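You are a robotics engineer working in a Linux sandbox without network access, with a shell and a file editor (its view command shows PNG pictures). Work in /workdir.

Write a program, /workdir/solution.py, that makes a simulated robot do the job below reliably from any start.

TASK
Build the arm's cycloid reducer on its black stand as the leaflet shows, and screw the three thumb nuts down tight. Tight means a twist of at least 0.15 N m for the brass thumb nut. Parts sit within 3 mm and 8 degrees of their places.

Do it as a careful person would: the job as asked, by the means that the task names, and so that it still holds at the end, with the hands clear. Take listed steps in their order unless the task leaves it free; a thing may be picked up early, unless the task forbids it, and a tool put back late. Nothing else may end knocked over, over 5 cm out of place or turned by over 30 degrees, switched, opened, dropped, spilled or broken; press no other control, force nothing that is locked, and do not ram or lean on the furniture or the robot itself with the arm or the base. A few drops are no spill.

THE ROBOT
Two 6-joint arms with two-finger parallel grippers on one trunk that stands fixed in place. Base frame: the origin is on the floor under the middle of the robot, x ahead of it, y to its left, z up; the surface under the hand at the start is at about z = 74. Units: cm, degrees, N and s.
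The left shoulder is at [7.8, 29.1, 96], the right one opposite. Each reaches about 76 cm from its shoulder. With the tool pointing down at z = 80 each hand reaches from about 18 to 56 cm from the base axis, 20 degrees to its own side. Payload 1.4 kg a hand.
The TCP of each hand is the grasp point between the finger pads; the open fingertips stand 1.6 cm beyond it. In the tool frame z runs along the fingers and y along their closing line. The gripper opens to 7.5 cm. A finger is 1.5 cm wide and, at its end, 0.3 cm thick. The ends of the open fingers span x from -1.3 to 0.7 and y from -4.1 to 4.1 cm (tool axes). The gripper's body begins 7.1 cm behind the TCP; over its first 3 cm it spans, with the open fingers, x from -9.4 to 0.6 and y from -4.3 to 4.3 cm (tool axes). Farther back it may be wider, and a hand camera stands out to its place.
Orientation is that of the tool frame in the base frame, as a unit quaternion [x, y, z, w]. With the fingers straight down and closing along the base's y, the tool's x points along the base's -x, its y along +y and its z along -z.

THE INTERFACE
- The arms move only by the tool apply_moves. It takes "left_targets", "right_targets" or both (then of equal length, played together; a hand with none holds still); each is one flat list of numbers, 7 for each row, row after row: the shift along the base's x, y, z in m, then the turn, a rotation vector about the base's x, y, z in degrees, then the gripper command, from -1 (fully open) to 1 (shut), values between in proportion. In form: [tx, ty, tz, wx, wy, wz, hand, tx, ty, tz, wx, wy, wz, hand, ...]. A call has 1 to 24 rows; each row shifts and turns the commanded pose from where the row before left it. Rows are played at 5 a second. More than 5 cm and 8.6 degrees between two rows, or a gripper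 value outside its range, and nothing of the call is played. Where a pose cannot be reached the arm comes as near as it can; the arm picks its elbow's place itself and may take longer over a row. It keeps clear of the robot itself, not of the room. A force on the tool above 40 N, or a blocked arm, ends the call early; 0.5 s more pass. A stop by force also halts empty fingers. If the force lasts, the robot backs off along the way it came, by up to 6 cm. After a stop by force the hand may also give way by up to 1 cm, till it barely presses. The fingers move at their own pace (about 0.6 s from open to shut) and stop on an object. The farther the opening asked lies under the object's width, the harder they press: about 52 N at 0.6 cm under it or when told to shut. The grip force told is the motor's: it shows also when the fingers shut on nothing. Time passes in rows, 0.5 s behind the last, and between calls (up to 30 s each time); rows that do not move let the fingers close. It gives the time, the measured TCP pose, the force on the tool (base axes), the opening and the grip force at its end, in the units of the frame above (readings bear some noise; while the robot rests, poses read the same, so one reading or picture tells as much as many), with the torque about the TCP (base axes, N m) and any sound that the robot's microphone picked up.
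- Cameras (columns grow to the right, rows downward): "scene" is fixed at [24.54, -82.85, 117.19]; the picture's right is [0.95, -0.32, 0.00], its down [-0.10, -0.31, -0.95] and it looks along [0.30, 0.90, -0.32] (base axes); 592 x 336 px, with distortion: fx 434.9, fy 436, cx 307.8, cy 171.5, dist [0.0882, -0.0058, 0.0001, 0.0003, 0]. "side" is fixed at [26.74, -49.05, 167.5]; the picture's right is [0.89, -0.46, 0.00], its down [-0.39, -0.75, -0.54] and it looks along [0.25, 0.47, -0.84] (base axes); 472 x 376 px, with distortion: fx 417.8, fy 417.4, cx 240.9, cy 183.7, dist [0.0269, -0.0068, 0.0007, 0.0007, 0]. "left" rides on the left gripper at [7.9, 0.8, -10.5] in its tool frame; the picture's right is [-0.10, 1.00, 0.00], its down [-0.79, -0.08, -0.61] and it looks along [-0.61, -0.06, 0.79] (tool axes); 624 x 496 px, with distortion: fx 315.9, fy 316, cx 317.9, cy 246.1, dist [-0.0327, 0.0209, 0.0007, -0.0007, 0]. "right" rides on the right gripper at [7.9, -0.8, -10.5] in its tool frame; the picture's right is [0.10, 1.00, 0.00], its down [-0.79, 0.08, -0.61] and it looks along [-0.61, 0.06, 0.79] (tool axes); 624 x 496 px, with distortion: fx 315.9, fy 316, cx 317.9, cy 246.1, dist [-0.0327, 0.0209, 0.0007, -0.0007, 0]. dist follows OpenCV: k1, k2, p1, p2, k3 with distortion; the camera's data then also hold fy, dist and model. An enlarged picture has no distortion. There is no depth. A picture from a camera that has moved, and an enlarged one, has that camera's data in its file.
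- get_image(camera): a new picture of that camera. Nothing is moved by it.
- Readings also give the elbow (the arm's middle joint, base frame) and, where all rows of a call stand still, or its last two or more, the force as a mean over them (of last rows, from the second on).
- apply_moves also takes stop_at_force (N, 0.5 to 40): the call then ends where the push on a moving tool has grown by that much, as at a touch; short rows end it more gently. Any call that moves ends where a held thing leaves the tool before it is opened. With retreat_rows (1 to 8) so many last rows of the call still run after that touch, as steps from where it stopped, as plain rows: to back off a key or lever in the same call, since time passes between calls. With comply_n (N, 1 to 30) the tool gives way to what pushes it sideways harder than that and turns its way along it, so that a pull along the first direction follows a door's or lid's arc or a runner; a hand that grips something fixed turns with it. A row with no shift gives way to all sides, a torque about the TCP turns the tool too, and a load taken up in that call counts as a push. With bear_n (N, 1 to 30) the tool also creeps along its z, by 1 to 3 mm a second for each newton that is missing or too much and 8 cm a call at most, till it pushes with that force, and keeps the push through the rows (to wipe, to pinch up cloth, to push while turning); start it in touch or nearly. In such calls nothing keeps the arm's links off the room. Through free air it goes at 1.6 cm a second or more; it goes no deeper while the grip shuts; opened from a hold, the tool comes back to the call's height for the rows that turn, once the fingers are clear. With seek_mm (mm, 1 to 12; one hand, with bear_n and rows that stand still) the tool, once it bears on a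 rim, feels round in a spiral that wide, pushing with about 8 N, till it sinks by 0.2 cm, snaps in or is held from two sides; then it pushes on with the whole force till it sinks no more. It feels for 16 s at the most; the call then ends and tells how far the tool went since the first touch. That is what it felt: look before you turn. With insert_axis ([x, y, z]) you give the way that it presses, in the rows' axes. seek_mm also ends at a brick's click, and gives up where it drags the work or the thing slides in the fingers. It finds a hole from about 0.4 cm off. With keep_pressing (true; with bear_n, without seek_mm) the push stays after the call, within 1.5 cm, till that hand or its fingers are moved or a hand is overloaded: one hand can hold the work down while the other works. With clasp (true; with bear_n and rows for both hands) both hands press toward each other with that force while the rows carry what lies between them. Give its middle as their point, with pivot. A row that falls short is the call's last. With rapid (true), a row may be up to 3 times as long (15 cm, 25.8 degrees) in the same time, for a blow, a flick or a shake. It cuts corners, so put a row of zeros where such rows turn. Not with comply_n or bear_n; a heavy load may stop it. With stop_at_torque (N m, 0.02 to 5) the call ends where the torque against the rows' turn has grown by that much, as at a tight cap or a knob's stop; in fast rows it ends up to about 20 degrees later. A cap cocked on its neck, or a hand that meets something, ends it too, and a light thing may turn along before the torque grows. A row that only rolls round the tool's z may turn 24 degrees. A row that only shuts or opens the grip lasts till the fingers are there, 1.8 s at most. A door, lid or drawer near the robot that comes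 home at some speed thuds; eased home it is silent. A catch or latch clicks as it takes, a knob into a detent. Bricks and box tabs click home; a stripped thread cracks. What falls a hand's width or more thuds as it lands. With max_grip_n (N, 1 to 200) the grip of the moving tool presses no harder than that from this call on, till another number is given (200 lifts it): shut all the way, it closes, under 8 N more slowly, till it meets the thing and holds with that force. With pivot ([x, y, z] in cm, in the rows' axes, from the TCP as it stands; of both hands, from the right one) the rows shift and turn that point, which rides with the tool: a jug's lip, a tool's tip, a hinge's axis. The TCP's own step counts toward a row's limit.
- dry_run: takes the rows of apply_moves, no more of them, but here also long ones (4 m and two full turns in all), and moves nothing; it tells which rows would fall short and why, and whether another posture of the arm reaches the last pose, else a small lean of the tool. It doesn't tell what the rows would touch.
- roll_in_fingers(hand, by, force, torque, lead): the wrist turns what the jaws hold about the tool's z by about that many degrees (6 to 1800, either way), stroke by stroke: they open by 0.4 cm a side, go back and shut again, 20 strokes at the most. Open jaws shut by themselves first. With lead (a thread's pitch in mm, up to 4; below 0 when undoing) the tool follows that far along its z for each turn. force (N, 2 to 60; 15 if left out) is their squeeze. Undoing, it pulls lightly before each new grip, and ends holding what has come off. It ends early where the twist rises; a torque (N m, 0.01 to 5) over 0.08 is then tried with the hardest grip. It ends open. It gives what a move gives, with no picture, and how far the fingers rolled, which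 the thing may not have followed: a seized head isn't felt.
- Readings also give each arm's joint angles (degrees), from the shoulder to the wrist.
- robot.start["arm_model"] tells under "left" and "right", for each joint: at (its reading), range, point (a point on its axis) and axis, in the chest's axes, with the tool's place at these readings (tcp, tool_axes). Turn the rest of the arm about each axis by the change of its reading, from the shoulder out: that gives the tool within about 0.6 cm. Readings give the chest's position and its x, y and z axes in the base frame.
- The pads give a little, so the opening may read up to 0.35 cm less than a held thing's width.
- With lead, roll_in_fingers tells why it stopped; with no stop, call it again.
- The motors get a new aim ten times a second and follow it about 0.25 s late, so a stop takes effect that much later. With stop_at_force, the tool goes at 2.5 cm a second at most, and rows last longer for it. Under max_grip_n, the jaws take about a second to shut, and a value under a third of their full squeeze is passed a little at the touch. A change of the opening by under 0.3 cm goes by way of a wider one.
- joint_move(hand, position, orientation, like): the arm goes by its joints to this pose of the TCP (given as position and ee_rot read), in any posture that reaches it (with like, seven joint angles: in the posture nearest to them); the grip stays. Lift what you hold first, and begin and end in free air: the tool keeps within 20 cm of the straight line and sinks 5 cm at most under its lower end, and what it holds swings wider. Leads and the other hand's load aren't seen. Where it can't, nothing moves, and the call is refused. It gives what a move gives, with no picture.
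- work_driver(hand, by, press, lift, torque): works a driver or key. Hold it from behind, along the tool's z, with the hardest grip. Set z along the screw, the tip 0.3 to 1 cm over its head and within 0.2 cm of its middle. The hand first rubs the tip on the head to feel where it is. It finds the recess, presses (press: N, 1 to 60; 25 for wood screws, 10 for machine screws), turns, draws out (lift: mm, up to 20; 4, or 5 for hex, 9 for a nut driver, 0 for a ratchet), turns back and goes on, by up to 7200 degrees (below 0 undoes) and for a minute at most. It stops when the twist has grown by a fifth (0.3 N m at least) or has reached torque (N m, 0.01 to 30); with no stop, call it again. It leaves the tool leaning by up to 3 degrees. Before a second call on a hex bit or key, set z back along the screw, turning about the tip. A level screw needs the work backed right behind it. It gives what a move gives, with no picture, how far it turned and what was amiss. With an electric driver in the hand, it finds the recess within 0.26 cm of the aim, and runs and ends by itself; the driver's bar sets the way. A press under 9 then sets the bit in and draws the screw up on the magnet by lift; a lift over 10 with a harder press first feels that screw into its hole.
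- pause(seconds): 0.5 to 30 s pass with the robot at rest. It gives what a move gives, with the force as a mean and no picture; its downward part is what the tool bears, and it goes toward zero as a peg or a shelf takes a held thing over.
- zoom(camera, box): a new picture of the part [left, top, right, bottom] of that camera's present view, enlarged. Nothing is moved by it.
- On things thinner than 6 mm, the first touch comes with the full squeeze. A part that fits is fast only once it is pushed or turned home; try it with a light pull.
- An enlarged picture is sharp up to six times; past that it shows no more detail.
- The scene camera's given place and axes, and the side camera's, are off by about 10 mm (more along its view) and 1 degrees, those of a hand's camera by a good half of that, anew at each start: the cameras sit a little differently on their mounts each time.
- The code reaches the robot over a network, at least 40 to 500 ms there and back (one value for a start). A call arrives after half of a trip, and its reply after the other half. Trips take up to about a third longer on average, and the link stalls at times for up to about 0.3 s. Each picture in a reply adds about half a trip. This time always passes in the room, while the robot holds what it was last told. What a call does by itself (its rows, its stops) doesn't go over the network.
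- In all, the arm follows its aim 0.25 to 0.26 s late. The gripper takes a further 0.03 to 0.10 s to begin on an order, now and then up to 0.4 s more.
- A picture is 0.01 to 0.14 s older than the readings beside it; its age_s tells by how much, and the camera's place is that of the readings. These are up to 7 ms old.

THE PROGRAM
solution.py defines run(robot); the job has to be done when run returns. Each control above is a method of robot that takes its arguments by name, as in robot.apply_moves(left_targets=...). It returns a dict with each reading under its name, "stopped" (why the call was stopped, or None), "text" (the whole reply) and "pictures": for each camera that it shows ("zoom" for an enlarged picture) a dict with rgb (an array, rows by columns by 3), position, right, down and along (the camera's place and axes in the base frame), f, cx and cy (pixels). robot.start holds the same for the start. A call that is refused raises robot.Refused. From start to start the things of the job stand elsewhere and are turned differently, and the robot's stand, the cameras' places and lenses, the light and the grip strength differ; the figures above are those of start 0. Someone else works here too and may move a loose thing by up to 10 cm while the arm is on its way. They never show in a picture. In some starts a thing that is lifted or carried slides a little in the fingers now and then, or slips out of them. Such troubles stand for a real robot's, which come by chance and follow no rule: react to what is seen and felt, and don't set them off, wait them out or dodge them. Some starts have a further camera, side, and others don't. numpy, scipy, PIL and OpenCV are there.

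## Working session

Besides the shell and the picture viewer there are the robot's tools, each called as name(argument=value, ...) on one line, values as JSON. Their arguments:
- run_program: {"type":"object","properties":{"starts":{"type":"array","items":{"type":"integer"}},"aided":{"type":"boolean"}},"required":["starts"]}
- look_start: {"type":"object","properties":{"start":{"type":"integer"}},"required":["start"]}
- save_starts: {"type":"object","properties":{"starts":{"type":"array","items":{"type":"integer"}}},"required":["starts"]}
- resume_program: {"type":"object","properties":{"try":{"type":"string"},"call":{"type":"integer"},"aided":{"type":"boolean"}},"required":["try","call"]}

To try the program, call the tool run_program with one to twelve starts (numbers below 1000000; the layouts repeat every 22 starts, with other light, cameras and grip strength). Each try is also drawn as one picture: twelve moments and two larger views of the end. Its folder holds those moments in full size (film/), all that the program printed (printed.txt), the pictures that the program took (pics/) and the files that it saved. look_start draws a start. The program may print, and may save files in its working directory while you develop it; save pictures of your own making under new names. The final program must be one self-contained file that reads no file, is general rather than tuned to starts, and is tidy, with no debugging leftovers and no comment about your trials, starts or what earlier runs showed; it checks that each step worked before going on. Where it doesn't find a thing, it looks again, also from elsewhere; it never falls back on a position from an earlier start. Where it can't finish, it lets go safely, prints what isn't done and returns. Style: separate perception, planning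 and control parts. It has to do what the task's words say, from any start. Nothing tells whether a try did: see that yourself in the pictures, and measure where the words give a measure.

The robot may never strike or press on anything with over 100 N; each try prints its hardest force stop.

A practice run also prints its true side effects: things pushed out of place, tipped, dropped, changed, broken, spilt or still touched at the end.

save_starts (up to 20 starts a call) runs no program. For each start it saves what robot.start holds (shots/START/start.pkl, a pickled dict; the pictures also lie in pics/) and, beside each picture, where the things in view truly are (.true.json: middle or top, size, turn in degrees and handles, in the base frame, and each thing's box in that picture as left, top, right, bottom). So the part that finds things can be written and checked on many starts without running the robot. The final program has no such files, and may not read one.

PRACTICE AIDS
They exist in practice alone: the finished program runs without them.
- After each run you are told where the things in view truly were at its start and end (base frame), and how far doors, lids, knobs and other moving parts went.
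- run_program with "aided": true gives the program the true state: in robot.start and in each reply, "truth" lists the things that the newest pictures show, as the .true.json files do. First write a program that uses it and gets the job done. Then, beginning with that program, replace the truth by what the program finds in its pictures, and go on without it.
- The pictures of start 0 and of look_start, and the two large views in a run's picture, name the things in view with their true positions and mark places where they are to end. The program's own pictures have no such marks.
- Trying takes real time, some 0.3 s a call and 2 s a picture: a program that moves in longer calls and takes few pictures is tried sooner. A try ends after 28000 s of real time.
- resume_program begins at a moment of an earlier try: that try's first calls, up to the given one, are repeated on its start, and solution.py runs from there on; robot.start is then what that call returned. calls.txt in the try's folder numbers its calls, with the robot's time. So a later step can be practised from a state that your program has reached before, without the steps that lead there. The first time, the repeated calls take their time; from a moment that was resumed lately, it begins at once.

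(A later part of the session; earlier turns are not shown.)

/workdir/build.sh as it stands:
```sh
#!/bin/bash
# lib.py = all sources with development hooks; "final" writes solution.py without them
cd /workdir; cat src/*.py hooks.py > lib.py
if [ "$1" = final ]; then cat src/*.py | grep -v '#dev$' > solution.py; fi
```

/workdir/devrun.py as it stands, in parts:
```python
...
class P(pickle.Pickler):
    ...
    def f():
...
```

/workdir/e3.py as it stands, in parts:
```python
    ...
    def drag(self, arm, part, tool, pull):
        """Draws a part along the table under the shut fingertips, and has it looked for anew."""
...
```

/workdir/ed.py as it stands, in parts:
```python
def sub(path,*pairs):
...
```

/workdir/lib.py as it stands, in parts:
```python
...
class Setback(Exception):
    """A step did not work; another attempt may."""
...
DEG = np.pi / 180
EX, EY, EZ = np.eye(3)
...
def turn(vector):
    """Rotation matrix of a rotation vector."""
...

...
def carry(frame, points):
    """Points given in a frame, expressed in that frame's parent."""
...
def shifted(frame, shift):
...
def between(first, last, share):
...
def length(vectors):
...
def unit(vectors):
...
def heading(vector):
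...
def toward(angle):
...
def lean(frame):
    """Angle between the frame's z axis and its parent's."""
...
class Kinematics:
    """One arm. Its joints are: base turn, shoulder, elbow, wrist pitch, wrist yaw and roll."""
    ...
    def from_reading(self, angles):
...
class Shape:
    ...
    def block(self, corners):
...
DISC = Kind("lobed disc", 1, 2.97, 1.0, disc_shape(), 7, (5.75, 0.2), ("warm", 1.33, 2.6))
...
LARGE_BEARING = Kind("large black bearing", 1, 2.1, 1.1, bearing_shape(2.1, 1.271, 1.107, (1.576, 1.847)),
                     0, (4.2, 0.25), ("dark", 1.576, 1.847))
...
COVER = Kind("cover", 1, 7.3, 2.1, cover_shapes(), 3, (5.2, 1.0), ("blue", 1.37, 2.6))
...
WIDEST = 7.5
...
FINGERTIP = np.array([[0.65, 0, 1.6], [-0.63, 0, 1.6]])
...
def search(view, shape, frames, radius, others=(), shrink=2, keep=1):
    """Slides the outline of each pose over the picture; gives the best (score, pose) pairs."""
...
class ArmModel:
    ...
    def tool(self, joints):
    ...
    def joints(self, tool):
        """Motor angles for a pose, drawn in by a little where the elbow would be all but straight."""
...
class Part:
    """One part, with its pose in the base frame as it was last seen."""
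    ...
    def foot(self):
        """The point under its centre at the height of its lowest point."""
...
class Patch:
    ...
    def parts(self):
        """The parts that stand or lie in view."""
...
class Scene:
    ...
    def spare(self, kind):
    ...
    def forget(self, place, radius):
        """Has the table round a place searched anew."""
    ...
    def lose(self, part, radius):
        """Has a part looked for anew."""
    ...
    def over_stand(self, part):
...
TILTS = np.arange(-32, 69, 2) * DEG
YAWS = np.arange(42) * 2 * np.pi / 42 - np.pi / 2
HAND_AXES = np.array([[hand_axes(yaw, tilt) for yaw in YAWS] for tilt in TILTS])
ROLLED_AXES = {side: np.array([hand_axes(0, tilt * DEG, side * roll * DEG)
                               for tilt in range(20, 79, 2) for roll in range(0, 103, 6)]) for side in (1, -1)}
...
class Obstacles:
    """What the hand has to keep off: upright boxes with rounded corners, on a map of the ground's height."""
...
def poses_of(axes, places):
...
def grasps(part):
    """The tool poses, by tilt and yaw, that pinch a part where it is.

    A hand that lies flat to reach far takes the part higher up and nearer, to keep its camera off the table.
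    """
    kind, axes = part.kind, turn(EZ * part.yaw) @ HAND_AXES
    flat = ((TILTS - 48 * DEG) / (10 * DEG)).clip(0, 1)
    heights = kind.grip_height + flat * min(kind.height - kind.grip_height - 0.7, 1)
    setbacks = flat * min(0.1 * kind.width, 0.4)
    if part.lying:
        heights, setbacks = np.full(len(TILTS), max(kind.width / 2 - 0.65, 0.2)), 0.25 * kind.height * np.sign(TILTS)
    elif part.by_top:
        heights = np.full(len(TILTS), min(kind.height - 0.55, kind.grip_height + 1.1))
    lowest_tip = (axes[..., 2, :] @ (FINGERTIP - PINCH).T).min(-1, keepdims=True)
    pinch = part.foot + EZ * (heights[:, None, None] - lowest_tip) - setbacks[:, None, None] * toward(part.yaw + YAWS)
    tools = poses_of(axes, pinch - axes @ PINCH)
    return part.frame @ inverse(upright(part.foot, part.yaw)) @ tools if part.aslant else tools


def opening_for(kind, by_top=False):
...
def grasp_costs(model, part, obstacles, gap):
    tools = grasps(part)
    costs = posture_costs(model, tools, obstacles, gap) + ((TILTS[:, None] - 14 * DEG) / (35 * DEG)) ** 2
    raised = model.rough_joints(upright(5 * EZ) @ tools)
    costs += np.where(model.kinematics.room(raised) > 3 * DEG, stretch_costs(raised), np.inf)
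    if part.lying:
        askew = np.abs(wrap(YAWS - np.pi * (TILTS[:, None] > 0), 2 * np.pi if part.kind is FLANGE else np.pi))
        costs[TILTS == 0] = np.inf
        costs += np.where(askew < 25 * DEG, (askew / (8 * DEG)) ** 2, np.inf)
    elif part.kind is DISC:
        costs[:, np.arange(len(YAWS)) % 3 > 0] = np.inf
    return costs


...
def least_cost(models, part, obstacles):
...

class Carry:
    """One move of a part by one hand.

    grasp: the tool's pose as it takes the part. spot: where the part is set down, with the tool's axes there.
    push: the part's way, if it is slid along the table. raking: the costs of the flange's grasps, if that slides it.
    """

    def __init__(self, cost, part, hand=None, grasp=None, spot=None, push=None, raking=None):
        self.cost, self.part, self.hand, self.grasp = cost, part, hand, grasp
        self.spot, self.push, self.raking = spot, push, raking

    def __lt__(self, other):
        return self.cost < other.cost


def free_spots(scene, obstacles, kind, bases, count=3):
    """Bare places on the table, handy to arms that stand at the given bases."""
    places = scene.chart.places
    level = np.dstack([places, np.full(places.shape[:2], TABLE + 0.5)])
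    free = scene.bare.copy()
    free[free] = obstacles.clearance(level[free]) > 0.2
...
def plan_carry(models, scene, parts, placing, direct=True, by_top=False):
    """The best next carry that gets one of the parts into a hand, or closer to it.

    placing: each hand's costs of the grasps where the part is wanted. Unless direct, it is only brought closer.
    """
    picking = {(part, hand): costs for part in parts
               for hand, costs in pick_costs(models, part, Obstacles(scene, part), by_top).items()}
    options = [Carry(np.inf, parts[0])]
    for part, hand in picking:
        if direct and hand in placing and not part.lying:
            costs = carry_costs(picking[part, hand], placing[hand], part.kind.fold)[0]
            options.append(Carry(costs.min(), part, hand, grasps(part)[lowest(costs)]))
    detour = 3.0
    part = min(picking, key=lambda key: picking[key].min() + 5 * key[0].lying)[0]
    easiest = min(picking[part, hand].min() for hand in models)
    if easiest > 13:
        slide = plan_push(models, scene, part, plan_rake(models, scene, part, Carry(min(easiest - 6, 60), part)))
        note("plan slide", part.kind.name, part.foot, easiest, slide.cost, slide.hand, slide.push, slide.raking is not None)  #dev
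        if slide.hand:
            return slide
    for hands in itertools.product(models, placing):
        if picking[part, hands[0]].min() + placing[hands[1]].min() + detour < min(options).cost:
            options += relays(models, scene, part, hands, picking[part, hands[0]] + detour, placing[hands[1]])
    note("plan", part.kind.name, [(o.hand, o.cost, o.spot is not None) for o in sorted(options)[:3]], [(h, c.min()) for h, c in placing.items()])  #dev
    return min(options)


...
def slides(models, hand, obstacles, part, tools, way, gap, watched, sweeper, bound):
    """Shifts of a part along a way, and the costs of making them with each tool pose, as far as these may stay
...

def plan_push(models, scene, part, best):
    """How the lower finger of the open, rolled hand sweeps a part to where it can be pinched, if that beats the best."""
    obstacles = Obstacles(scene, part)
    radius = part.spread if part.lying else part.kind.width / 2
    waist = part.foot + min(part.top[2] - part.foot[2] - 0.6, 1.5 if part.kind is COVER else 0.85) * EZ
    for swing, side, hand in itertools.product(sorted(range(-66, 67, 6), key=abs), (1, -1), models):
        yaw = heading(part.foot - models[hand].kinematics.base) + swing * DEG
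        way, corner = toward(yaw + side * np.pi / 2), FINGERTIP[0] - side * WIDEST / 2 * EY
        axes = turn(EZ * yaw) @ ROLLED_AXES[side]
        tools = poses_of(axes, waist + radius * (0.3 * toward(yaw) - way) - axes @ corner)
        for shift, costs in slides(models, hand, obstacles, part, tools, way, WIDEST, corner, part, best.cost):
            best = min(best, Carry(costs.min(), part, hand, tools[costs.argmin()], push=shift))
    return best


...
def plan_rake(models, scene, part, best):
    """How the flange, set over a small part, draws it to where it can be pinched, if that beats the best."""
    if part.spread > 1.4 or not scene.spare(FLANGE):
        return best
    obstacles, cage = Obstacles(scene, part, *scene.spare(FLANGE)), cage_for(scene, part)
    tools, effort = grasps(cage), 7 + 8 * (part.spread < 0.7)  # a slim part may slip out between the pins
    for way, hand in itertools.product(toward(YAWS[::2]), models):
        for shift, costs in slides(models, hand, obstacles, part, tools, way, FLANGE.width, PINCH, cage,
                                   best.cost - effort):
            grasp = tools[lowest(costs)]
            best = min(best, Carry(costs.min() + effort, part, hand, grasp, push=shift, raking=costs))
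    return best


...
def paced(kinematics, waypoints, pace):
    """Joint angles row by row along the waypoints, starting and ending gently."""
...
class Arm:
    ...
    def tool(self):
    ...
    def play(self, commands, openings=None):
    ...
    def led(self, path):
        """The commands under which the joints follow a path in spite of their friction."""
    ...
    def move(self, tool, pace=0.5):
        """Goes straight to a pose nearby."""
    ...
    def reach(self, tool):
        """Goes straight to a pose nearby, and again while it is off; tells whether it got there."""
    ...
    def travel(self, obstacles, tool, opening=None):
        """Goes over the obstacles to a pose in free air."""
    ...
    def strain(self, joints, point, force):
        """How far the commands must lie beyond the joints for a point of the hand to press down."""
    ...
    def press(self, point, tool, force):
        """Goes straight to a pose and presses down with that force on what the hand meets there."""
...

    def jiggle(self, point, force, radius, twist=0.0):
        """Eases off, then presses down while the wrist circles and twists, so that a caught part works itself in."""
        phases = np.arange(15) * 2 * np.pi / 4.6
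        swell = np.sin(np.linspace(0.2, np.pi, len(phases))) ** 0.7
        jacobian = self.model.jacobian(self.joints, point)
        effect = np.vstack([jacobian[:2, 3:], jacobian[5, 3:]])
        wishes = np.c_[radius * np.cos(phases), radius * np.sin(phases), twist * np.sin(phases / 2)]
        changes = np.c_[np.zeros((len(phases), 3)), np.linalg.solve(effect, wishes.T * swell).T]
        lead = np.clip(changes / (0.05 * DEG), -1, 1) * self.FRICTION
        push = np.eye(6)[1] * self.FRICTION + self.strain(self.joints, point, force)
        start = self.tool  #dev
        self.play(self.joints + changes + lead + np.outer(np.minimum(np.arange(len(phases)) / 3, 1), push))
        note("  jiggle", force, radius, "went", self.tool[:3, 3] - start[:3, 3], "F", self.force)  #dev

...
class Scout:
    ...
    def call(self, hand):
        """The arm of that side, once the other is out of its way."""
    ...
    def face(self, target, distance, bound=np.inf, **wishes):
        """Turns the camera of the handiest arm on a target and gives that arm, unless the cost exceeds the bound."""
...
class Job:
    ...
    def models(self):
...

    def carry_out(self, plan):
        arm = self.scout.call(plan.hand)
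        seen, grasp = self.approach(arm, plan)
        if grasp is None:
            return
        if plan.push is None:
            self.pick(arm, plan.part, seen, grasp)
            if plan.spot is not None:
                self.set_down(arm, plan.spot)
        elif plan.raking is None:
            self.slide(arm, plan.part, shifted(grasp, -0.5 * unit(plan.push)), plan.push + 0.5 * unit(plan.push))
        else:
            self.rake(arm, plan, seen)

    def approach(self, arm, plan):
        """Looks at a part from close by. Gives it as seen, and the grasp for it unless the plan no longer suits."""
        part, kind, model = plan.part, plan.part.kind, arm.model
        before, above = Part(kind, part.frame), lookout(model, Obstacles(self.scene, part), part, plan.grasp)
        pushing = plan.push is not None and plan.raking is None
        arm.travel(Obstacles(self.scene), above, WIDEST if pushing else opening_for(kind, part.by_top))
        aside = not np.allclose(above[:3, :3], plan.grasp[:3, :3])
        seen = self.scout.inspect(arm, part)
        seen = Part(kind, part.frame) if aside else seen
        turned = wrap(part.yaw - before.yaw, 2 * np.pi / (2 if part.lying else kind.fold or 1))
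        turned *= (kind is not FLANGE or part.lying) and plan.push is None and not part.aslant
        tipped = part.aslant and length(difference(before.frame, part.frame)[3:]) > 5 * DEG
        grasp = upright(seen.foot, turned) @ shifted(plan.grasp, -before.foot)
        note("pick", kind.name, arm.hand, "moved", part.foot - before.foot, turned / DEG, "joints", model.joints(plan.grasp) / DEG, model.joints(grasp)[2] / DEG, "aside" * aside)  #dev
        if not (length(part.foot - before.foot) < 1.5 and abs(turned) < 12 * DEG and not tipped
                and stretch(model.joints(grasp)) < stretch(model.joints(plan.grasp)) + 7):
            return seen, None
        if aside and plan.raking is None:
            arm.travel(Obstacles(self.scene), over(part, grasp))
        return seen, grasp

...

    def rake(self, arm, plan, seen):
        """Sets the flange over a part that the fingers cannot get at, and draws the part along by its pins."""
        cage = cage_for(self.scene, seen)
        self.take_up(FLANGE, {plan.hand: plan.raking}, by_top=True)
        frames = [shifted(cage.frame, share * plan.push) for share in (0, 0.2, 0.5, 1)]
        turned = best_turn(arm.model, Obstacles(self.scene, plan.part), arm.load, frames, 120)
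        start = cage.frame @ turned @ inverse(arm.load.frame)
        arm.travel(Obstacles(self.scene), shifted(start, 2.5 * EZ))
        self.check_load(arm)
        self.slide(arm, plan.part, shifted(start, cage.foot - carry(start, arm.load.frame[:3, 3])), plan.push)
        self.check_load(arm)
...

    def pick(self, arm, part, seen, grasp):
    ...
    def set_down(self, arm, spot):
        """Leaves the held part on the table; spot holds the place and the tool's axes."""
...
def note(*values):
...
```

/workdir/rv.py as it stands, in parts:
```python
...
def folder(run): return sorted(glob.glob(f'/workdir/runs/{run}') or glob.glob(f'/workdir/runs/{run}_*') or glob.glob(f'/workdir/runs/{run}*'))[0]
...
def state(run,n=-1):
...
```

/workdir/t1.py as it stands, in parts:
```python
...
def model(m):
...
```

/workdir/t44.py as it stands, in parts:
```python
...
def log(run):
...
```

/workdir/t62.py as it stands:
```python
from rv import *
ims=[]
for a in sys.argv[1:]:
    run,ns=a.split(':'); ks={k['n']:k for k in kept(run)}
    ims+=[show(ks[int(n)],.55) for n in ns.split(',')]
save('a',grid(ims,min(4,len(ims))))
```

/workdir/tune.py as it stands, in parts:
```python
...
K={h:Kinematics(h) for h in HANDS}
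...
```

```bash
cd /workdir; cat > e6.py <<'EOF'
from ed import *
block('40','class Carry','''
class Carry:
    """One move of a part by one hand.

    grasp: the tool's pose as it takes the part. spot: where the part is set down, with the tool's axes there.
    means: "pinch", or else what slides it along the table: the "push" of a finger, a "hook" in its bore or the
    flange as a "rake". shift: the way that it slides. raking: the costs of the flange's grasps for that.
    """

    def __init__(self, cost, part, hand=None, grasp=None, spot=None, means="pinch", shift=None, raking=None):
        self.cost, self.part, self.hand, self.grasp, self.spot = cost, part, hand, grasp, spot
        self.means, self.shift, self.raking = means, shift, raking

    def __lt__(self, other):
        return self.cost < other.cost

    @property
    def opening(self):
        return {"push": WIDEST, "hook": 0.1}.get(self.means, opening_for(self.part.kind, self.part.by_top))
''')
sub('40','''    if easiest > 13:
        slide = plan_push(models, scene, part, plan_rake(models, scene, part, Carry(min(easiest - 6, 60), part)))
        note("plan slide", part.kind.name, part.foot, easiest, slide.cost, slide.hand, slide.push, slide.raking is not None)  #dev
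        if slide.hand:
            return slide
''','''    slide = plan_slide(models, scene, part, easiest)
    if easiest > 6: note("plan slide", part.kind.name, part.foot, easiest, slide.cost, slide.hand, slide.shift, slide.means)  #dev
    if slide.hand:
        return slide
''','options = [Carry(np.inf, parts[0])]','options = [Carry(70, parts[0])]  # what costs more would knock against something',
'tools[costs.argmin()], push=shift))','tools[costs.argmin()], means="push", shift=shift))',
'grasp, push=shift, raking=costs))','grasp, means="rake", shift=shift, raking=costs))',
'''def plan_push(models, scene, part, best):
    """How the lower finger of the open, rolled hand sweeps a part to where it can be pinched, if that beats the best."""
''','''def plan_slide(models, scene, part, easiest):
    """How to slide a part to where it can be pinched, where the cost of its easiest grasp makes that worthwhile."""
    slide = Carry(min(easiest, 25), part)
    if easiest > 6 and part.kind.face[0] > 1.2 and not (part.lying or part.aslant or scene.over_stand(part)):
        slide = plan_hook(models, scene, part, slide)
    if easiest > 13 and slide.hand is None:
        slide = plan_push(models, scene, part, plan_rake(models, scene, part, Carry(min(easiest - 6, 60), part)))
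    return slide


def plan_hook(models, scene, part, best):
    """How the shut fingertips, the steeper the better, draw a part by its bore, if that beats the best."""
    obstacles = Obstacles(scene, part)
    for slant, swing, side, hand in itertools.product((0, -25, 25, -50, 50), (0, -14, 14), (1, -1), models):
        bearing, corner = heading(part.foot - models[hand].kinematics.base), FINGERTIP[0] - side * 0.2 * EY
        axes, way = turn(EZ * (bearing + swing * DEG)) @ ROLLED_AXES[side], -toward(bearing + slant * DEG)
        tools = poses_of(axes, part.top - 0.45 * EZ - 0.2 * toward(bearing) - axes @ corner)
        for shift, costs in slides(models, hand, obstacles, part, tools, way, 0, corner, part, best.cost):
            costs = costs + 4 * (1 + axes[:, 2, 2]) + (length(shift) < 3)
            best = min(best, Carry(costs.min(), part, hand, tools[costs.argmin()], means="hook", shift=shift))
    return best


def plan_push(models, scene, part, best):
    """How the lower finger of the open, rolled hand sweeps a part aside, if that beats the best."""
''','draws it to where it can be pinched, if that beats','draws it along, if that beats',
'''    flat = ((TILTS - 48 * DEG) / (10 * DEG)).clip(0, 1)
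    heights = kind.grip_height + flat * min(kind.height - kind.grip_height - 0.7, 1)
    setbacks = flat * min(0.1 * kind.width, 0.4)
''','''    heights = kind.grip_height + FLATNESS * min(kind.height - kind.grip_height - 0.7, 1)
    setbacks = FLATNESS * min(0.1 * kind.width, 0.3)
''','''YAWS = np''','''FLATNESS = ((TILTS - 48 * DEG) / (10 * DEG)).clip(0, 1)
YAWS = np''','''    elif part.kind is DISC:
        costs[:, np.arange(len(YAWS)) % 3 > 0] = np.inf
''','''    elif part.kind.width > 4:  # a shallow pinch may squeeze a wide part out
        costs += 6 * FLATNESS[:, None]
        costs[:, np.arange(len(YAWS)) % (3 if part.kind is DISC else 1) > 0] = np.inf
''')
block('60','def carry_out','''
    def carry_out(self, plan):
        arm = self.scout.call(plan.hand)
        seen, grasp = self.approach(arm, plan)
        if grasp is None:
            return
        if plan.means == "rake":
            self.rake(arm, plan, seen)
        elif plan.means == "hook":
            self.hook(arm, plan.part, grasp, plan.shift)
        elif plan.means == "push":
            self.slide(arm, plan.part, shifted(grasp, -0.5 * unit(plan.shift)), plan.shift + 0.5 * unit(plan.shift))
        else:
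            self.pick(arm, plan.part, seen, grasp)
            if plan.spot is not None:
                self.set_down(arm, plan.spot)
''')
sub('60','''        pushing = plan.push is not None and plan.raking is None
        arm.travel(Obstacles(self.scene), above, WIDEST if pushing else opening_for(kind, part.by_top))
''','''        arm.travel(Obstacles(self.scene), above, plan.opening)
''','and plan.push is None and not','and plan.means == "pinch" and not','if aside and plan.raking is None:','if aside and plan.means != "rake":',
'share * plan.push) for','share * plan.shift) for','[:3, 3])), plan.push)','[:3, 3])), plan.shift)',
'''    def rake(self''','''    def hook(self, arm, part, start, shift):
        """Presses the shut fingertips into a part's bore, and draws the part along the table."""
        if not arm.reach(shifted(start, 0.8 * EZ)):
            raise Setback("the fingers do not get to the " + part.kind.name)
        arm.press(carry(start, FINGERTIP[0]), start, 5)
        arm.drag(shifted(start, shift), 5)
        note("sweep", (arm.tool - start)[:3, 3], shift)  #dev
        arm.move(shifted(arm.tool, 3.5 * EZ))
        self.scene.lose(part, 5)
        self.scene.forget(part.foot + shift, 9)

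    def rake(self''')
sub('50','''    def jiggle(self''','''    def drag(self, tool, force):
        """Goes slowly and straight to a pose while the fingertips press down with that force."""
        start = self.tool
        waypoints = [self.model.joints(between(start, tool, share)) for share in np.linspace(0.1, 1, 8)]
        if not np.isfinite(waypoints).all():
            raise Setback("a pose is out of reach")
        path = paced(self.kinematics, np.array([self.joints] + waypoints), 0.15)
        strains = [self.strain(joints, carry(self.model.tool(joints), FINGERTIP[0]), force) for joints in path]
        self.play(self.led(path) + strains)

    def jiggle(self''')
EOF
python e6.py; ./build.sh; cat > t71.py <<'EOF'
from rv import *
import lib,time
out=[]
lib.note=lambda *a:None
for d in sorted(glob.glob('runs/029_*'))+sorted(glob.glob('runs/031_*')):
    run=os.path.basename(d); job=state(run,0); sc=job.scene
    if sc.eccentric is None: job=state(run,sorted(int(f.split('_')[-1][:-4]) for f in glob.glob(d+'/state_*'))[1]); sc=job.scene
    if sc.eccentric is None: continue
    for kind in (COVER,DISC,LARGE_BEARING):
      for part in sc.spare(kind):
        t=time.time(); e=least_cost(job.models,part,Obstacles(sc,part))
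        if e<4: continue
        s=plan_slide(job.models,sc,part,e); after=s.hand and least_cost(job.models,Part(kind,shifted(part.frame,s.shift)),Obstacles(sc,part))
        print(run,kind.name,part.foot[:2].round(),'%.1f'%e,s.hand and (s.means,round(float(s.cost),1),s.shift[:2].round(1),'tilt %.0f'%(180-lean(s.grasp)/DEG),'after %.1f'%after),'%.1fs'%(time.time()-t))
EOF
python t71.py
```

```text
029_start30 cover [72.  8.] 6.2 ('hook', 3.2, array([-4. , -0.4]), 'tilt 56', 'after 1.2') 3.6s
029_start36 cover [77. 15.] 10.3 ('hook', 4.1, array([-5.9,  1.2]), 'tilt 64', 'after 1.2') 4.9s
029_start50 cover [ 78. -16.] 67.1 ('hook', 5.0, array([-6.5, -4.7]), 'tilt 66', 'after 1.3') 3.7s
029_start53 lobed disc [72.  1.] 96.1 ('hook', 5.7, array([-4. ,  4.5]), 'tilt 58', 'after 1.8') 9.9s
031_start41 cover [78. 22.] 38.6 ('hook', 4.3, array([-6. ,  0.7]), 'tilt 64', 'after 1.4') 7.1s
031_start80 cover [76. 15.] 12.1 ('hook', 4.0, array([-5.9,  1.3]), 'tilt 62', 'after 1.1') 6.1s
031_start94 cover [ 78. -16.] 67.1 ('hook', 4.9, array([-7.9, -1.5]), 'tilt 66', 'after 1.3') 5.1s
```

```bash
cd /workdir; grep -B9 -A9 -m1 'get down to the nut' runs/031_start80/notes.txt | cut -c1-190; echo; grep -B14 -m1 'cannot be taken' runs/031_start47/notes.txt | grep -v glide | cut -c1-190
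```

```text
c780 p238 t1410   glide right 9 miss (-0.13 0.739 -1.184 0.4 -0.685 0.287) (-0.327 0.171 0.054) F (-10 -7.2 -0.8)
c780 p238 t1410 twist 3.376 7 (0.02 -0.01 0.04) (-10 -7.2 -0.8) 2.270
c782 p238 t1414   glide right 9 miss (0.013 -0.006 -0.106 -0.142 0.269 -0.137) (-0.041 -0.101 -0.131) F (-9.1 -3.3 -0.8)
c783 p239 t1414 fitted brass thumb nut 0.529 0 (-0.045 0.027 -0.008) (-0.083 -0.137 0.023) (-0.089 0.066)
c784 p239 t1415   glide right 3 miss (-0.125 0.03 0.963 0.08 -0.187 -0.052) (0.286 0.323 0.718) F (-0.9 -0.3 -0.9)
c785 p239 t1417   glide right 3 miss (0.032 -0.263 -0.29 -0.471 0.199 0.09) (-0.246 -0.2 -0.605) F (0.8 -0.5 1.3)
c786 p239 t1418   glide right 3 miss (-0.182 -0.054 -0.309 -0.2 0.174 -0.13) (-0.258 0.074 -0.325) F (-1.4 -1 -2.5)
c787 p239 t1419   glide right 3 miss (0.056 0.024 0.672 0.096 -0.01 0.18) (0.321 0.048 0.505) F (3.7 2.3 -0.4)
c788 p239 t1420   glide right 3 miss (-0.207 -0.186 -0.317 -0.392 0.027 -0.02) (-0.374 0.094 -0.508) F (-2.5 -1.1 0.4)
c788 p239 t1420 SETBACK the fingers do not get down to the nut
c788 p239 t1420 checkpoint
c790 p239 t1423 stroke left 18.003 6 52.000
c790 p239 t1423 stroke right 16.034 6 52.000
c792 p239 t1429   glide right 27 miss (-0.169 0.354 -0.147 -0.229 0.288 0.126) (-0.101 0.145 0.116) F (2.6 -4.2 2.3)
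c793 p239 t1435   glide left 24 miss (0.289 -0.089 0.363 -0.288 0.057 -0.002) (-0.135 -0.319 0.078) F (-10.06 6.11 -0.22)
c794 p240 t1435 fitted brass thumb nut 0.584 0 (-0.003 -0.024 -0.025) (-0.102 0.012 0.038) (-0.182 0.226)
c795 p240 t1437   glide left 5 miss (-0.15 0.037 -0.187 0.121 -0.017 -0.03) (0.055 0.173 -0.056) F (-3 1.9 0.9)
c797 p240 t1442   glide left 15 miss (-0.022 -0.144 0.695 -1.018 -0.482 0.066) (0.001 0.164 0.036) F (-11.18 4.02 0.11)
c797 p240 t1442 twist 3.048 7 (-0.05 -0.09 0.07) (-11.18 4.02 0.11) 2.240

c291 p112 t524 inspect bronze roller 0.443 0 (59.212 -28.418 74.805) (-31.713 47.718)
c291 p112 t524 pick bronze roller right moved (-1.083 0.367 1) -85.299 joints (-5.635 49.488 14.505 -24.138 26.33 -18.535) -14.459 
c291 p112 t524 plan bronze roller [[right 6.000 True] [right 6.054 True] [right 6.282 True]] [[left 0.002] [right 0.790]]
c293 p113 t535 inspect bronze roller 0.452 0 (60.398 -28.419 73.982) (39.164 41.821)
c293 p113 t535 pick bronze roller right moved (1.185 -0 -1) -76.728 joints (13.155 53.856 -3.212 8.951 -45.135 51.914) nan 
c293 p113 t535 plan bronze roller [[right 7.751 True] [right 7.805 True] [right 8.089 True]] [[left 0.002] [right 0.790]]
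c295 p114 t547 inspect bronze roller 0.428 0 (60.125 -27.727 74.274) (-37.76 43.091)
c295 p114 t547 pick bronze roller right moved (-0.273 0.692 0) 84.349 joints (-7.219 51.102 9.587 -16.866 34.502 -26.865) nan 
c295 p114 t547 plan bronze roller [[right 6.055 True] [right 6.063 True] [right 6.109 True]] [[left 0.002] [right 0.790]]
c297 p115 t559 inspect bronze roller 0.460 0 (60.324 -28.459 74.14) (43.32 37.5)
c297 p115 t559 pick bronze roller right moved (0.199 -0.732 0) 89.654 joints (13.8 57.663 -8.561 12.009 -45.919 53.979) 8.202 
c297 p115 t559 SETBACK the bronze roller cannot be taken up
```

```bash
cd /workdir; grep -B3 -m1 STOPPED runs/031_start46/notes.txt | cut -c1-170; grep -m1 -A22 STOPPED runs/031_start46/notes.txt | grep -E 'left_(pos|joint)|out of reach' | cut -c1-250; grep -B60 -m1 'cannot be lined' runs/031_start46/notes.txt | grep -E ' (line|load|best turn) ' | cut -c1-170;  grep -B60 -m1 'cannot be lined' runs/029_start36/notes.txt | grep -E ' (line|load|best turn) ' | cut -c1-170
```

```text
c81 p36 t197 shaft [[-89.210 [0.686 0.711]] [-89.495 [0.686 0.713]] [111.229 [0.310 0.180]] [-89.311 [0.649 0.722]] [-149.528 [0.218 0.492]] [-156.580 [0.204 0.503]]]
c81 p36 t197 checkpoint
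c81 p36 t197 plan eccentric cam [[left 2.074 False] [right 57.458 False] [None inf False]] [[left 0.002] [right 0.864]]
c82 p36 t210 STOPPED time: 210.9
left_position: [22.03, 38.79, 79.5]
left_joint angles: [-24.1, 2.0, 0.0, 148.7, 30.6, 80.8, -72.1]
left hand out of reach, approached as far as the arm can: row 20 (row 20: the arm would meet the robot's body; short by 0.6 cm and 0.0 degrees)
c82 p36 t210 SETBACK left hand out of reach, approached as far as the arm can
c408 p140 t884 load output flange 0.698 0 (-0.09 0.008 -0.068) (0.462 0.075 0.761)
c408 p140 t884 best turn 0.058
c410 p141 t889 line output flange gap 0.540 miss (0.013 0.852) twist (0.682 -0.413 -0.767)
c412 p142 t891 line output flange gap 0.001 miss (-0.518 0.498) twist (0.112 0.421 -0.403)
c415 p143 t895 line output flange gap 0.003 miss (-0.568 0.507) twist (0.046 0.472 -0.278)
c418 p144 t899 line output flange gap 0.010 miss (-0.61 0.474) twist (0.173 0.713 -0.269)
c421 p145 t902 line output flange gap 0.007 miss (-0.535 0.478) twist (0.199 0.552 -0.314)
c424 p146 t906 line output flange gap 0.012 miss (-0.288 0.496) twist (0.675 -0.012 -0.431)
c427 p147 t910 line output flange gap 0.005 miss (-0.438 0.342) twist (0.178 0.551 -0.166)
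c430 p148 t913 line output flange gap 0.002 miss (-0.292 0.459) twist (0.453 0.347 -0.397)
c433 p149 t917 line output flange gap 0.000 miss (-0.272 0.395) twist (0.268 0.258 -0.271)
c436 p150 t920 line output flange gap -0.000 miss (-0.267 0.392) twist (0.277 0.293 -0.293)
c365 p130 t754 line bronze roller gap 0.594 miss (0.569 0.162) twist (0.77 -1.093 -0.005)
c367 p131 t756 line bronze roller gap 0.141 miss (0.245 0.078) twist (0.329 -0.623 -0.002)
c369 p132 t759 line bronze roller gap -0.250 miss (-0.076 -0.012) twist (0.197 0.005 0)
c382 p136 t786 load bronze roller 0.835 0 (0.009 -0.007 0.03) (0.458 0.009 -0.332)
c382 p136 t786 best turn 0.248
c385 p137 t794 line bronze roller gap 0.826 miss (0.516 -0.615) twist (-0.288 -0.782 0.001)
c387 p138 t796 line bronze roller gap 0.137 miss (0.208 -0.639) twist (-0.632 -0.674 0.003)
c389 p139 t798 line bronze roller gap 0.096 miss (0.128 -0.173) twist (-0.21 -0.136 0)
c391 p140 t800 line bronze roller gap -0.076 miss (0.095 -0.04) twist (0.137 0.014 0)
c394 p141 t803 line bronze roller gap 0.228 miss (0.341 -0.307) twist (-0.495 -0.599 0.001)
c396 p142 t805 line bronze roller gap 0.349 miss (0.102 -0.111) twist (0.028 -0.057 -0)
c398 p143 t808 line bronze roller gap -0.037 miss (0.199 -0.042) twist (0.181 -0.383 -0.002)
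c401 p144 t811 line bronze roller gap -0.021 miss (0.48 -0.292) twist (-0.275 -0.829 -0.001)
c404 p145 t815 line bronze roller gap 0.404 miss (0.203 -0.258) twist (-0.206 -0.139 0)
c406 p146 t817 line bronze roller gap -0.037 miss (0.153 -0.137) twist (0.058 -0.157 -0)
```

```bash
cd /workdir; grep -B60 -m1 'cannot be lined' runs/031_start46/notes.txt | grep -E '^c41[1-8] ' | grep -v sight | cut -c1-170; cat > t72.py <<'EOF'
from rv import *
from t44 import log
import re
for run in sys.argv[1:]:
    L=log(run); K={h:Kinematics(h) for h in HANDS}; D={h:[] for h in HANDS}
    for l in open(folder(run)+'/notes.txt'):
        m=re.match(r'c(\d+) .* glide (\w+) (\d+) miss \((.*?)\)',l)
        if not m or int(m[3])>6: continue
        c,h=int(m[1]),m[2]; j=c-1
        while h+'_joint angles' not in L[j][2]: j-=1
        a,b=(K[h].from_reading(L[i][2][h+'_joint angles'])/DEG for i in (j,c)); miss=np.array(m[4].split(),float); D[h].append((b+miss-a,miss))
    for h in HANDS:
        if len(D[h])<20: continue
        w,e=np.array(D[h]).transpose(1,0,2); s=''
        for k in range(4):
            s+=' | '+' '.join('%+.2f(%.2f)'%(np.median(x),1.48*np.median(abs(x-np.median(x)))) if len(x)>3 else '     -     ' for x in (e[w[:,k]>.15,k],-e[w[:,k]<-.15,k]))
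        print(run[4:],h[0],len(w),s)
EOF
python t72.py 031_start80 031_start46 029_start36 031_start61 031_start57 031_start38 031_start26
```

```text
c411 p141 t891   glide right 3 miss (0.464 0.069 -1.186 1.128 -0.253 1.078) (0.272 -0.399 -0.454) F (1.6 1.1 1.2)
c412 p142 t891 line output flange gap 0.001 miss (-0.518 0.498) twist (0.112 0.421 -0.403)
c413 p142 t894   glide right 3 miss (0.391 -0.116 -1.031 1.26 -0.318 0.723) (0.252 -0.256 -0.518) F (1.3 1.5 -2.3)
c414 p142 t895   glide right 3 miss (0.677 0.175 -1.47 1.388 -0.218 1.034) (0.418 -0.567 -0.479) F (-3.6 -5.5 -0.3)
c415 p143 t895 line output flange gap 0.003 miss (-0.568 0.507) twist (0.046 0.472 -0.278)
c416 p143 t897   glide right 3 miss (0.275 -0.131 -0.733 0.56 -0.184 0.685) (0.091 -0.287 -0.472) F (5.9 4.6 -1.6)
c417 p143 t899   glide right 3 miss (0.612 0.18 -1.455 1.561 0.033 1.122) (0.487 -0.525 -0.441) F (-6.1 -6 0.4)
c418 p144 t899 line output flange gap 0.010 miss (-0.61 0.474) twist (0.173 0.713 -0.269)
start80 l 151  | -0.13(0.06) -0.10(0.07) | +0.03(0.21) -0.04(0.26) | -0.28(0.21) +0.03(0.28) | -0.19(0.41) -0.04(0.32)
start80 r 150  | -0.09(0.06) -0.07(0.04) | +0.01(0.17) +0.07(0.18) | -0.26(0.24) -0.15(0.36) | -0.28(0.37) +0.00(0.28)
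start46 l 165  | -0.03(0.07) -0.05(0.12) | -0.08(0.21) +0.01(0.21) | -0.20(0.31) -0.01(0.36) | -0.07(0.29) -0.03(0.33)
start46 r 74  | +0.41(0.37) -0.02(0.03) | -0.09(0.35) +0.13(0.17) | -0.13(0.34) +0.27(0.88) | +0.17(0.96) -0.02(0.44)
start36 l 74  | -0.10(0.08) -0.03(0.08) | -0.00(0.27) +0.07(0.28) | -0.08(0.37) +0.17(0.59) | -0.13(0.38) +0.13(0.36)
start36 r 84  | -0.08(0.11) -0.10(0.11) | -0.05(0.17) +0.11(0.25) | -0.17(0.45) -0.12(0.45) | -0.23(0.48) +0.15(0.33)
start61 l 145  | -0.07(0.09) -0.10(0.12) | -0.01(0.27) +0.08(0.21) | -0.24(0.36) +0.06(0.46) | -0.00(0.34) -0.06(0.32)
start61 r 74  | -0.14(0.13) -0.09(0.07) | -0.01(0.31) -0.01(0.34) | -0.28(0.29) -0.13(0.53) | -0.00(0.34) -0.15(0.42)
start57 l 168  | -0.14(0.09) -0.08(0.09) | -0.06(0.25) +0.01(0.21) | -0.18(0.34) -0.07(0.41) | -0.13(0.34) +0.07(0.30)
start57 r 43  | -0.13(0.17) -0.05(0.10) | -0.14(0.16) +0.03(0.17) | -0.25(0.21) +0.11(0.53) | -0.17(0.38) -0.11(0.24)
start38 l 153  | -0.05(0.10) -0.09(0.09) | -0.17(0.17) +0.07(0.17) | -0.04(0.40) -0.01(0.32) | -0.11(0.37) -0.13(0.38)
start38 r 74  | +0.01(0.08) -0.02(0.05) | -0.20(0.16) +0.15(0.35) | -0.12(0.36) -0.08(0.55) | -0.32(0.51) +0.13(0.38)
start26 l 173  | -0.11(0.09) -0.06(0.13) | -0.03(0.23) +0.08(0.17) | -0.11(0.35) +0.08(0.32) | +0.00(0.39) +0.02(0.40)
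start26 r 43  | +0.07(0.08) -0.02(0.05) | -0.12(0.26) +0.10(0.26) | -0.30(0.35) +0.24(0.39) | +0.04(0.28) +0.01(0.29)
```

```bash
cd /workdir; cat > t73.py <<'EOF'
import glob,re,numpy as np
D=[]
for d in glob.glob('runs/031_*')+glob.glob('runs/029_*'):
    seq=[]
    for l in open(d+'/notes.txt'):
        m=re.match(r'c(\d+) .* glide (\w+) (\d+) miss \(.*?\) \((.*?)\)',l)
        if m: seq.append((int(m[3]),np.array(m[4].split(),float),int(m[1]))); continue
        if ' gripped' in l or ' twist ' in l and 'line' not in l:
            if ' twist ' in l: seq=seq[:-1]
            for i in range(1,len(seq)):
                if seq[i][2]==seq[i-1][2]+1 and np.linalg.norm(seq[i-1][1])<1.2 and seq[i][0]<7: D.append((i,seq[i-1][1][2],seq[i][1][2],seq[i-2][1][2] if i>1 else 0))
        seq=[]
D=np.array(D); w=-D[:,1]; got=(D[:,2]-D[:,1])
for name,s in (('first',D[:,0]==1),('after reversal',(D[:,0]>1)&(D[:,3]*D[:,1]<0)),('after short',(D[:,0]>1)&(D[:,3]*D[:,1]>0))):
    print(name,' '.join('%+.2f→%+.2f(%.2f,n%d)'%(w[k].mean(),np.median(got[k]),got[k].std(),k.sum()) for a,b in ((-1,-.45),(-.45,-.25),(-.25,-.07),(.15,.25),(.25,.45),(.45,1)) for k in [s&(w>a)&(w<=b)] if k.sum()>3))
print(np.bincount(D[:,0].astype(int)))
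EOF
python t73.py; grep -h 'inspect' runs/0{28,29,31}_*/notes.txt | python -c "
import sys,re,collections,numpy as np
d=collections.defaultdict(list)
for l in sys.stdin:
    m=re.search(r'inspect (.*?) (\d\.\d+) \d+ \(.*?\) \((.*?)\)',l)
    if m and float(m[2])>.35: d[m[1]+' lying'*bool(np.hypot(*map(float,m[3].split()))>45)].append(float(m[2]))
for k,v in d.items(): print(k,len(v),np.sort(v)[:9].round(2))"
```

```text
first -0.55→-0.39(0.33,n7) -0.33→-0.36(0.26,n16) -0.14→-0.22(0.20,n51) +0.20→+0.14(0.14,n207) +0.32→+0.26(0.16,n104) +0.60→+0.48(0.20,n14)
after reversal -0.31→-0.44(0.17,n25) -0.15→-0.28(0.18,n45) +0.20→+0.22(0.19,n32) +0.32→+0.32(0.22,n31) +0.53→+0.45(0.16,n6)
after short -0.34→-0.12(0.10,n7) -0.19→-0.09(0.16,n12) +0.20→+0.06(0.14,n140) +0.31→+0.17(0.23,n91) +0.53→+0.33(0.21,n12)
[  0 567 384 139  57   6   5   1   1   1]
small red bearing 33 [0.6  0.62 0.65 0.66 0.67 0.67 0.68 0.68 0.69]
bronze roller 218 [0.56 0.58 0.58 0.59 0.59 0.59 0.6  0.6  0.6 ]
brass thumb nut 85 [0.48 0.49 0.49 0.51 0.51 0.51 0.52 0.52 0.52]
output flange 60 [0.57 0.59 0.6  0.63 0.63 0.64 0.65 0.65 0.67]
cover 67 [0.4  0.4  0.41 0.41 0.42 0.42 0.43 0.43 0.44]
bronze roller lying 32 [0.43 0.43 0.44 0.44 0.44 0.45 0.45 0.45 0.46]
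lobed disc 49 [0.66 0.7  0.7  0.71 0.72 0.72 0.72 0.72 0.72]
eccentric cam 32 [0.67 0.68 0.68 0.68 0.69 0.69 0.7  0.71 0.71]
large black bearing 25 [0.66 0.7  0.72 0.73 0.74 0.75 0.76 0.76 0.76]
white spacer 77 [0.57 0.57 0.58 0.58 0.59 0.59 0.6  0.6  0.61]
output flange lying 1 [0.45]
```

```bash
cd /workdir; grep -B4 -A0 -m1 'not seen at its' runs/031_start80/notes.txt | cut -c1-170; grep -B22 -m1 STOPPED runs/031_start26/notes.txt | grep -E ' (line|load|best turn) ' | cut -c1-170; grep gear runs/031_start26/notes.txt | tail -2 | cut -c1-150; grep -A16 -m1 STOPPED runs/031_start26/notes.txt | grep -E 'left_(force|ft|joint|fing)'; awk '/STOPPED/{f=1} f' runs/031_start26/notes.txt | grep -E '^c' | grep -vE 'glide|sight|wiggle' | head -26 | cut -c1-150; grep -B2 'roller is not where' runs/031_start26/notes.txt | grep inspect | cut -c1-120; grep -h lowered runs/0{29,31}*/notes.txt | awk '$5>0.18' | wc -l
```

```text
c904 p257 t1645   glide left 11 miss (-0.068 0.729 -1.078 0.183 -0.953 0.123) (-0.017 0.361 0.046) F (-9.54 3.18 0.05)
c904 p257 t1645 twist 0.070 7 (0.06 -0.04 0.11) (-9.54 3.18 0.05) 2.270
c906 p257 t1649   glide left 11 miss (0.185 0.224 -0.607 0.152 -0.178 0.159) (-0.216 -0.065 -0.123) F (-9 5.1 -0.3)
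c907 p258 t1649 fitted brass thumb nut 0.000 0 (-0.044 -0.315 0.251) (-0.001 0 0) (-0 -0)
c907 p258 t1649 SETBACK the brass thumb nut is not seen at its place
c411 p145 t804 load output flange 0.703 0 (0.089 0.012 -0.089) (5.335 0.122 9.981)
c411 p145 t804 best turn 0.005
c413 p146 t807 line output flange gap 1.337 miss (0.569 -0.48) twist (-0.248 -0.806 0.223)
c415 p147 t808 line output flange gap 0.086 miss (0.19 -0.253) twist (-0.506 -0.961 -0.071)
c417 p148 t810 line output flange gap 0.119 miss (0.105 -0.038) twist (0.007 -0.774 0.069)
c419 p149 t812 line output flange gap 0.125 miss (0.061 -0.062) twist (-0.048 -0.686 -0.118)
c325 p119 t572 gear lobed disc 0.659 (-0.004 -0.196 -0.023) cam -89.150 yaw -166.724 mesh 0.540
c405 p143 t793 gear lobed disc 0.900 (-0.004 -0.207 -0.037) cam -89.150 yaw -166.724 mesh 0.541
left_force: [0.2, -0.1, -1.0]
left_ft_torque: [0.0, -0.07, -0.03]
left_finger_gap: 2.4
left_joint angles: [29.3, 36.4, 0.0, 89.3, 26.1, 87.3, -6.0]
c426 p150 t828 STOPPED time: 828.8
chest position: [0.0, 0.02, 95.99]
chest axes: [[1.0, 0.0, 0.0], [0.0, 1.0, 0.0], [0.0, 0.0, 1.0]]
c426 p150 t828 SETBACK stopped in row 9 (left hand): the force on the tool passed its limit at 40 N (the readings are from after the stop); the comman
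c426 p150 t828 checkpoint
c431 p150 t837   press 0.500 miss (-0.308 -0.055 0.036) F (0.3 -0.9 5.5) lag (-0.104 1.233 0.645 -1.271 0.573 -0.075)
c431 p150 t837 set down (45.274 43.936 73.829) 0.985
c433 p150 t840 plan output flange [[left 0.630 False] [None inf False] [right inf False]] [[left 0.374] [right 0.214]]
c435 p151 t844 inspect output flange 0.744 0 (45.256 43.944 73.966) (0.367 -1.21)
c435 p151 t844 pick output flange left moved (-0.018 0.008 0) 0.000 joints (21.753 32.052 24.136 6.92 -9.305 18.141) 24.191 
c439 p151 t849 gripped 2.400 (1.301 -0.013 3.645)
c441 p152 t851 load output flange 0.699 0 (0.043 -0.029 -0.02) (0.998 0.467 -0.212)
c441 p152 t851 best turn 0.307
c443 p153 t855 line output flange gap 1.076 miss (0.525 -0.247) twist (-0.215 -0.964 0.038)
c445 p154 t857 line output flange gap -0.028 miss (0.189 -0.085) twist (-0.434 -0.965 0.226)
c448 p155 t859 line output flange gap -0.033 miss (0.197 -0.161) twist (-0.429 -0.732 -0.212)
c451 p156 t862 line output flange gap 0.263 miss (0.222 -0.122) twist (-0.302 -0.473 -0.088)
c453 p157 t864 line output flange gap 0.323 miss (0.052 -0) twist (-0.071 -0.075 0.048)
c454 p157 t865 sank (-0.003 -0.001 -0.27)
c455 p157 t869   jiggle 1.500 0.130 went (0.01 -0.056 -0.677) F (-0.8 1.4 0.4)
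c456 p158 t869 sunk 0.907 (0.079 -0.009) F (-0.8 1.4 0.4)
c457 p158 t870   press 3 miss (0.14 0.05 -0.005) F (6.4 -4.1 3) lag (-0.024 0.1 1.27 0.362 -0.791 0.435)
c457 p158 t870 lowered -0.003 0.000
c460 p159 t873 fitted output flange 0.828 0 (-0.003 -0.014 0.026) (-0.006 0.002 0.007) (-0.003 0.14)
c460 p159 t873 checkpoint
c460 p159 t873 plan large black bearing [[left 2.014 False] [None inf False] [right inf False]] [[left 2.011] [right 2.312]]
c233 p91 t403 inspect bronze roller 0.004 0 (66.209 -27.139 74.497) (0.085 0.018)
c255 p99 t433 inspect bronze roller 0.036 0 (62.7 -16.615 76.057) (0.346 0.209)
c328 p120 t598 inspect bronze roller 0.280 0 (36.672 -28.855 74.902) (-8.3 56.685)
c363 p132 t694 inspect bronze roller 0.240 0 (37.008 -28.565 74.619) (-57.286 -0.659)
10
```

```bash
cd /workdir; grep -E 'p14[45] ' runs/031_start26/notes.txt | grep -vE 'glide' | cut -c1-190;  grep -h lowered runs/0{29,31}*/notes.txt | awk '$5>0.18' | tr '\n' ';'; grep -l 'lowered 0.[2-9]' runs/0{29,31}*/notes.txt; python t62.py 031_start26:144,145,150,120,132 031_start80:257,258 031_start47:113
```

```text
c407 p144 t799 inspect output flange 0.719 0 (38.259 26.555 73.873) (0.006 -0.655)
c407 p144 t799 pick output flange left moved (-0.002 -0.05 0) 0.000 joints (-7.641 17.241 48.586 -3.105 6.132 -11.674) 48.641 
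c409 p144 t802 gripped 2.400 (1.206 0.178 3.746)
c411 p145 t804 load output flange 0.703 0 (0.089 0.012 -0.089) (5.335 0.122 9.981)
c411 p145 t804 best turn 0.005
c388 p136 t663 lowered 0.481 0.000;c392 p136 t671 lowered 0.652 8.000;c377 p128 t790 lowered 0.558 0.000;c105 p46 t254 lowered 0.898 0.000;c109 p46 t263 lowered 0.903 8.000;c113 p46 t273 lowered 0.923 -8.000;c117 p46 t283 lowered 0.923 16.000;c121 p46 t293 lowered 0.831 -16.000;c125 p46 t305 lowered 0.920 24.000;c129 p46 t316 lowered 0.861 -24.000;runs/029_start34/notes.txt
runs/031_start38/notes.txt
runs/031_start73/notes.txt
```

View /workdir/v/a.png

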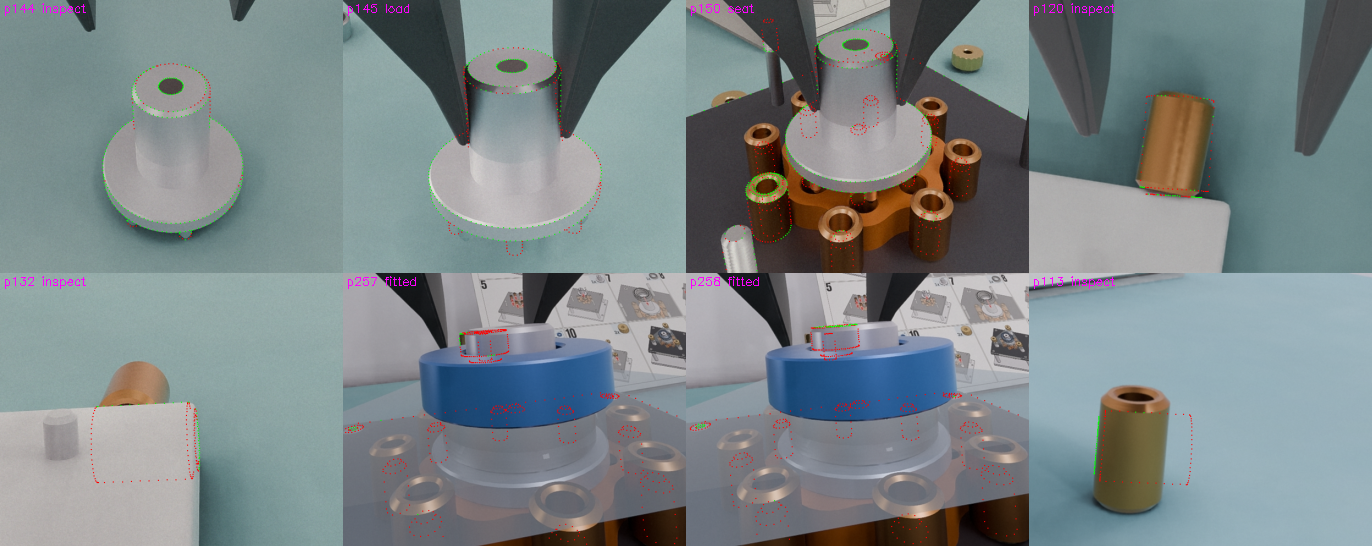

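```bash
cd /workdir; grep -E ' fitted brass' runs/031_start80/notes.txt | sed -n '2,34p' | awk '{printf "%s ", substr($8,2,3)}'; echo; grep -E '^c[0-9]+ p[0-9]+ t[0-9]+ twist' runs/031_start80/notes.txt | awk '{print $2,$5}' | uniq | head -34 | awk '{printf "%.1f ", $2}'; echo; grep -E '^c(9[0-9]|10[0-3]|13[0-9]|14[0-4]) ' runs/031_start73/notes.txt | grep -E 'shaft|inspect|load|line|sunk|lowered|gear|fitted' | cut -c1-170; grep -h 'load output' runs/0{29,31}*/notes.txt | python -c "
import sys,re,numpy as np
print(np.sort([np.linalg.norm(np.array(re.findall(r'\((.*?)\)',l)[1].split(),float)[[0,2]]) for l in sys.stdin]).round(0))"
```

```text
.61 .56 .53 .54 .56 .54 .54 .52 .53 .55 .55 .56 .53 .53 .51 .57 .52 .53 .52 .58 .62 .69 .87 .82 .82 .83 .79 .77 .82 .80 .72 .77 .74 
5.7 5.7 5.5 5.4 5.2 5.1 4.6 4.8 4.4 4.5 4.4 4.2 4.2 4.0 3.7 3.7 3.6 3.4 3.0 2.5 1.8 1.5 1.9 1.5 1.3 1.0 1.0 0.9 0.6 0.5 0.3 0.0 0.4 0.3 
c93 p42 t227 load eccentric cam 0.714 0 (-0.058 0.02 -0.041) (0.108 0.007 0.049)
c95 p43 t232 line eccentric cam gap 1.422 miss (0.729 0.305) twist (0.178 -0.048 -0.108)
c97 p44 t235 line eccentric cam gap 0.247 miss (0.156 0.093) twist (0.093 -0.084 0.02)
c99 p45 t237 line eccentric cam gap 0.138 miss (0.015 -0.047) twist (-0.25 0.183 0.139)
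c101 p46 t240 sunk 0.547 (-0.145 0.111) F (-5.4 -1.4 1.3)
c131 p47 t319 line eccentric cam gap 0.476 miss (0.386 0.213) twist (0.163 -0.213 0.164)
c133 p48 t321 line eccentric cam gap 0.388 miss (0.287 0.091) twist (0.09 -0.308 0.04)
c135 p49 t324 line eccentric cam gap 0.257 miss (-0.062 -0.054) twist (-0.126 0.389 -0.003)
c137 p50 t326 sunk 0.556 (-0.102 0.08) F (-4 -1.1 0.5)
c141 p50 t341 lowered -0.077 0.000
c144 p51 t344 fitted eccentric cam 0.758 0 (0.037 0.015 -0.03) (0.038 -0.005 -0.083) (-0.204 0.025)
c144 p51 t344 gear eccentric cam 0.753 (-0.001 -0.18 0.05) cam -89.667 yaw -88.151 mesh -23.818
[ 0.  0.  0.  0.  0.  0.  0.  0.  0.  0.  0.  0.  0.  0.  0.  0.  0.  0.
  0.  0.  0.  0.  0.  0.  0.  0.  0.  0.  0.  0.  0.  0.  0.  0.  0.  0.
  0.  1.  1.  1.  1.  1.  1.  1.  1.  1.  1.  1.  1.  1.  1.  1.  1.  1.
  3.  4. 11. 11. 14. 16. 16. 17. 17. 17. 18. 18. 21. 21. 27.]
```

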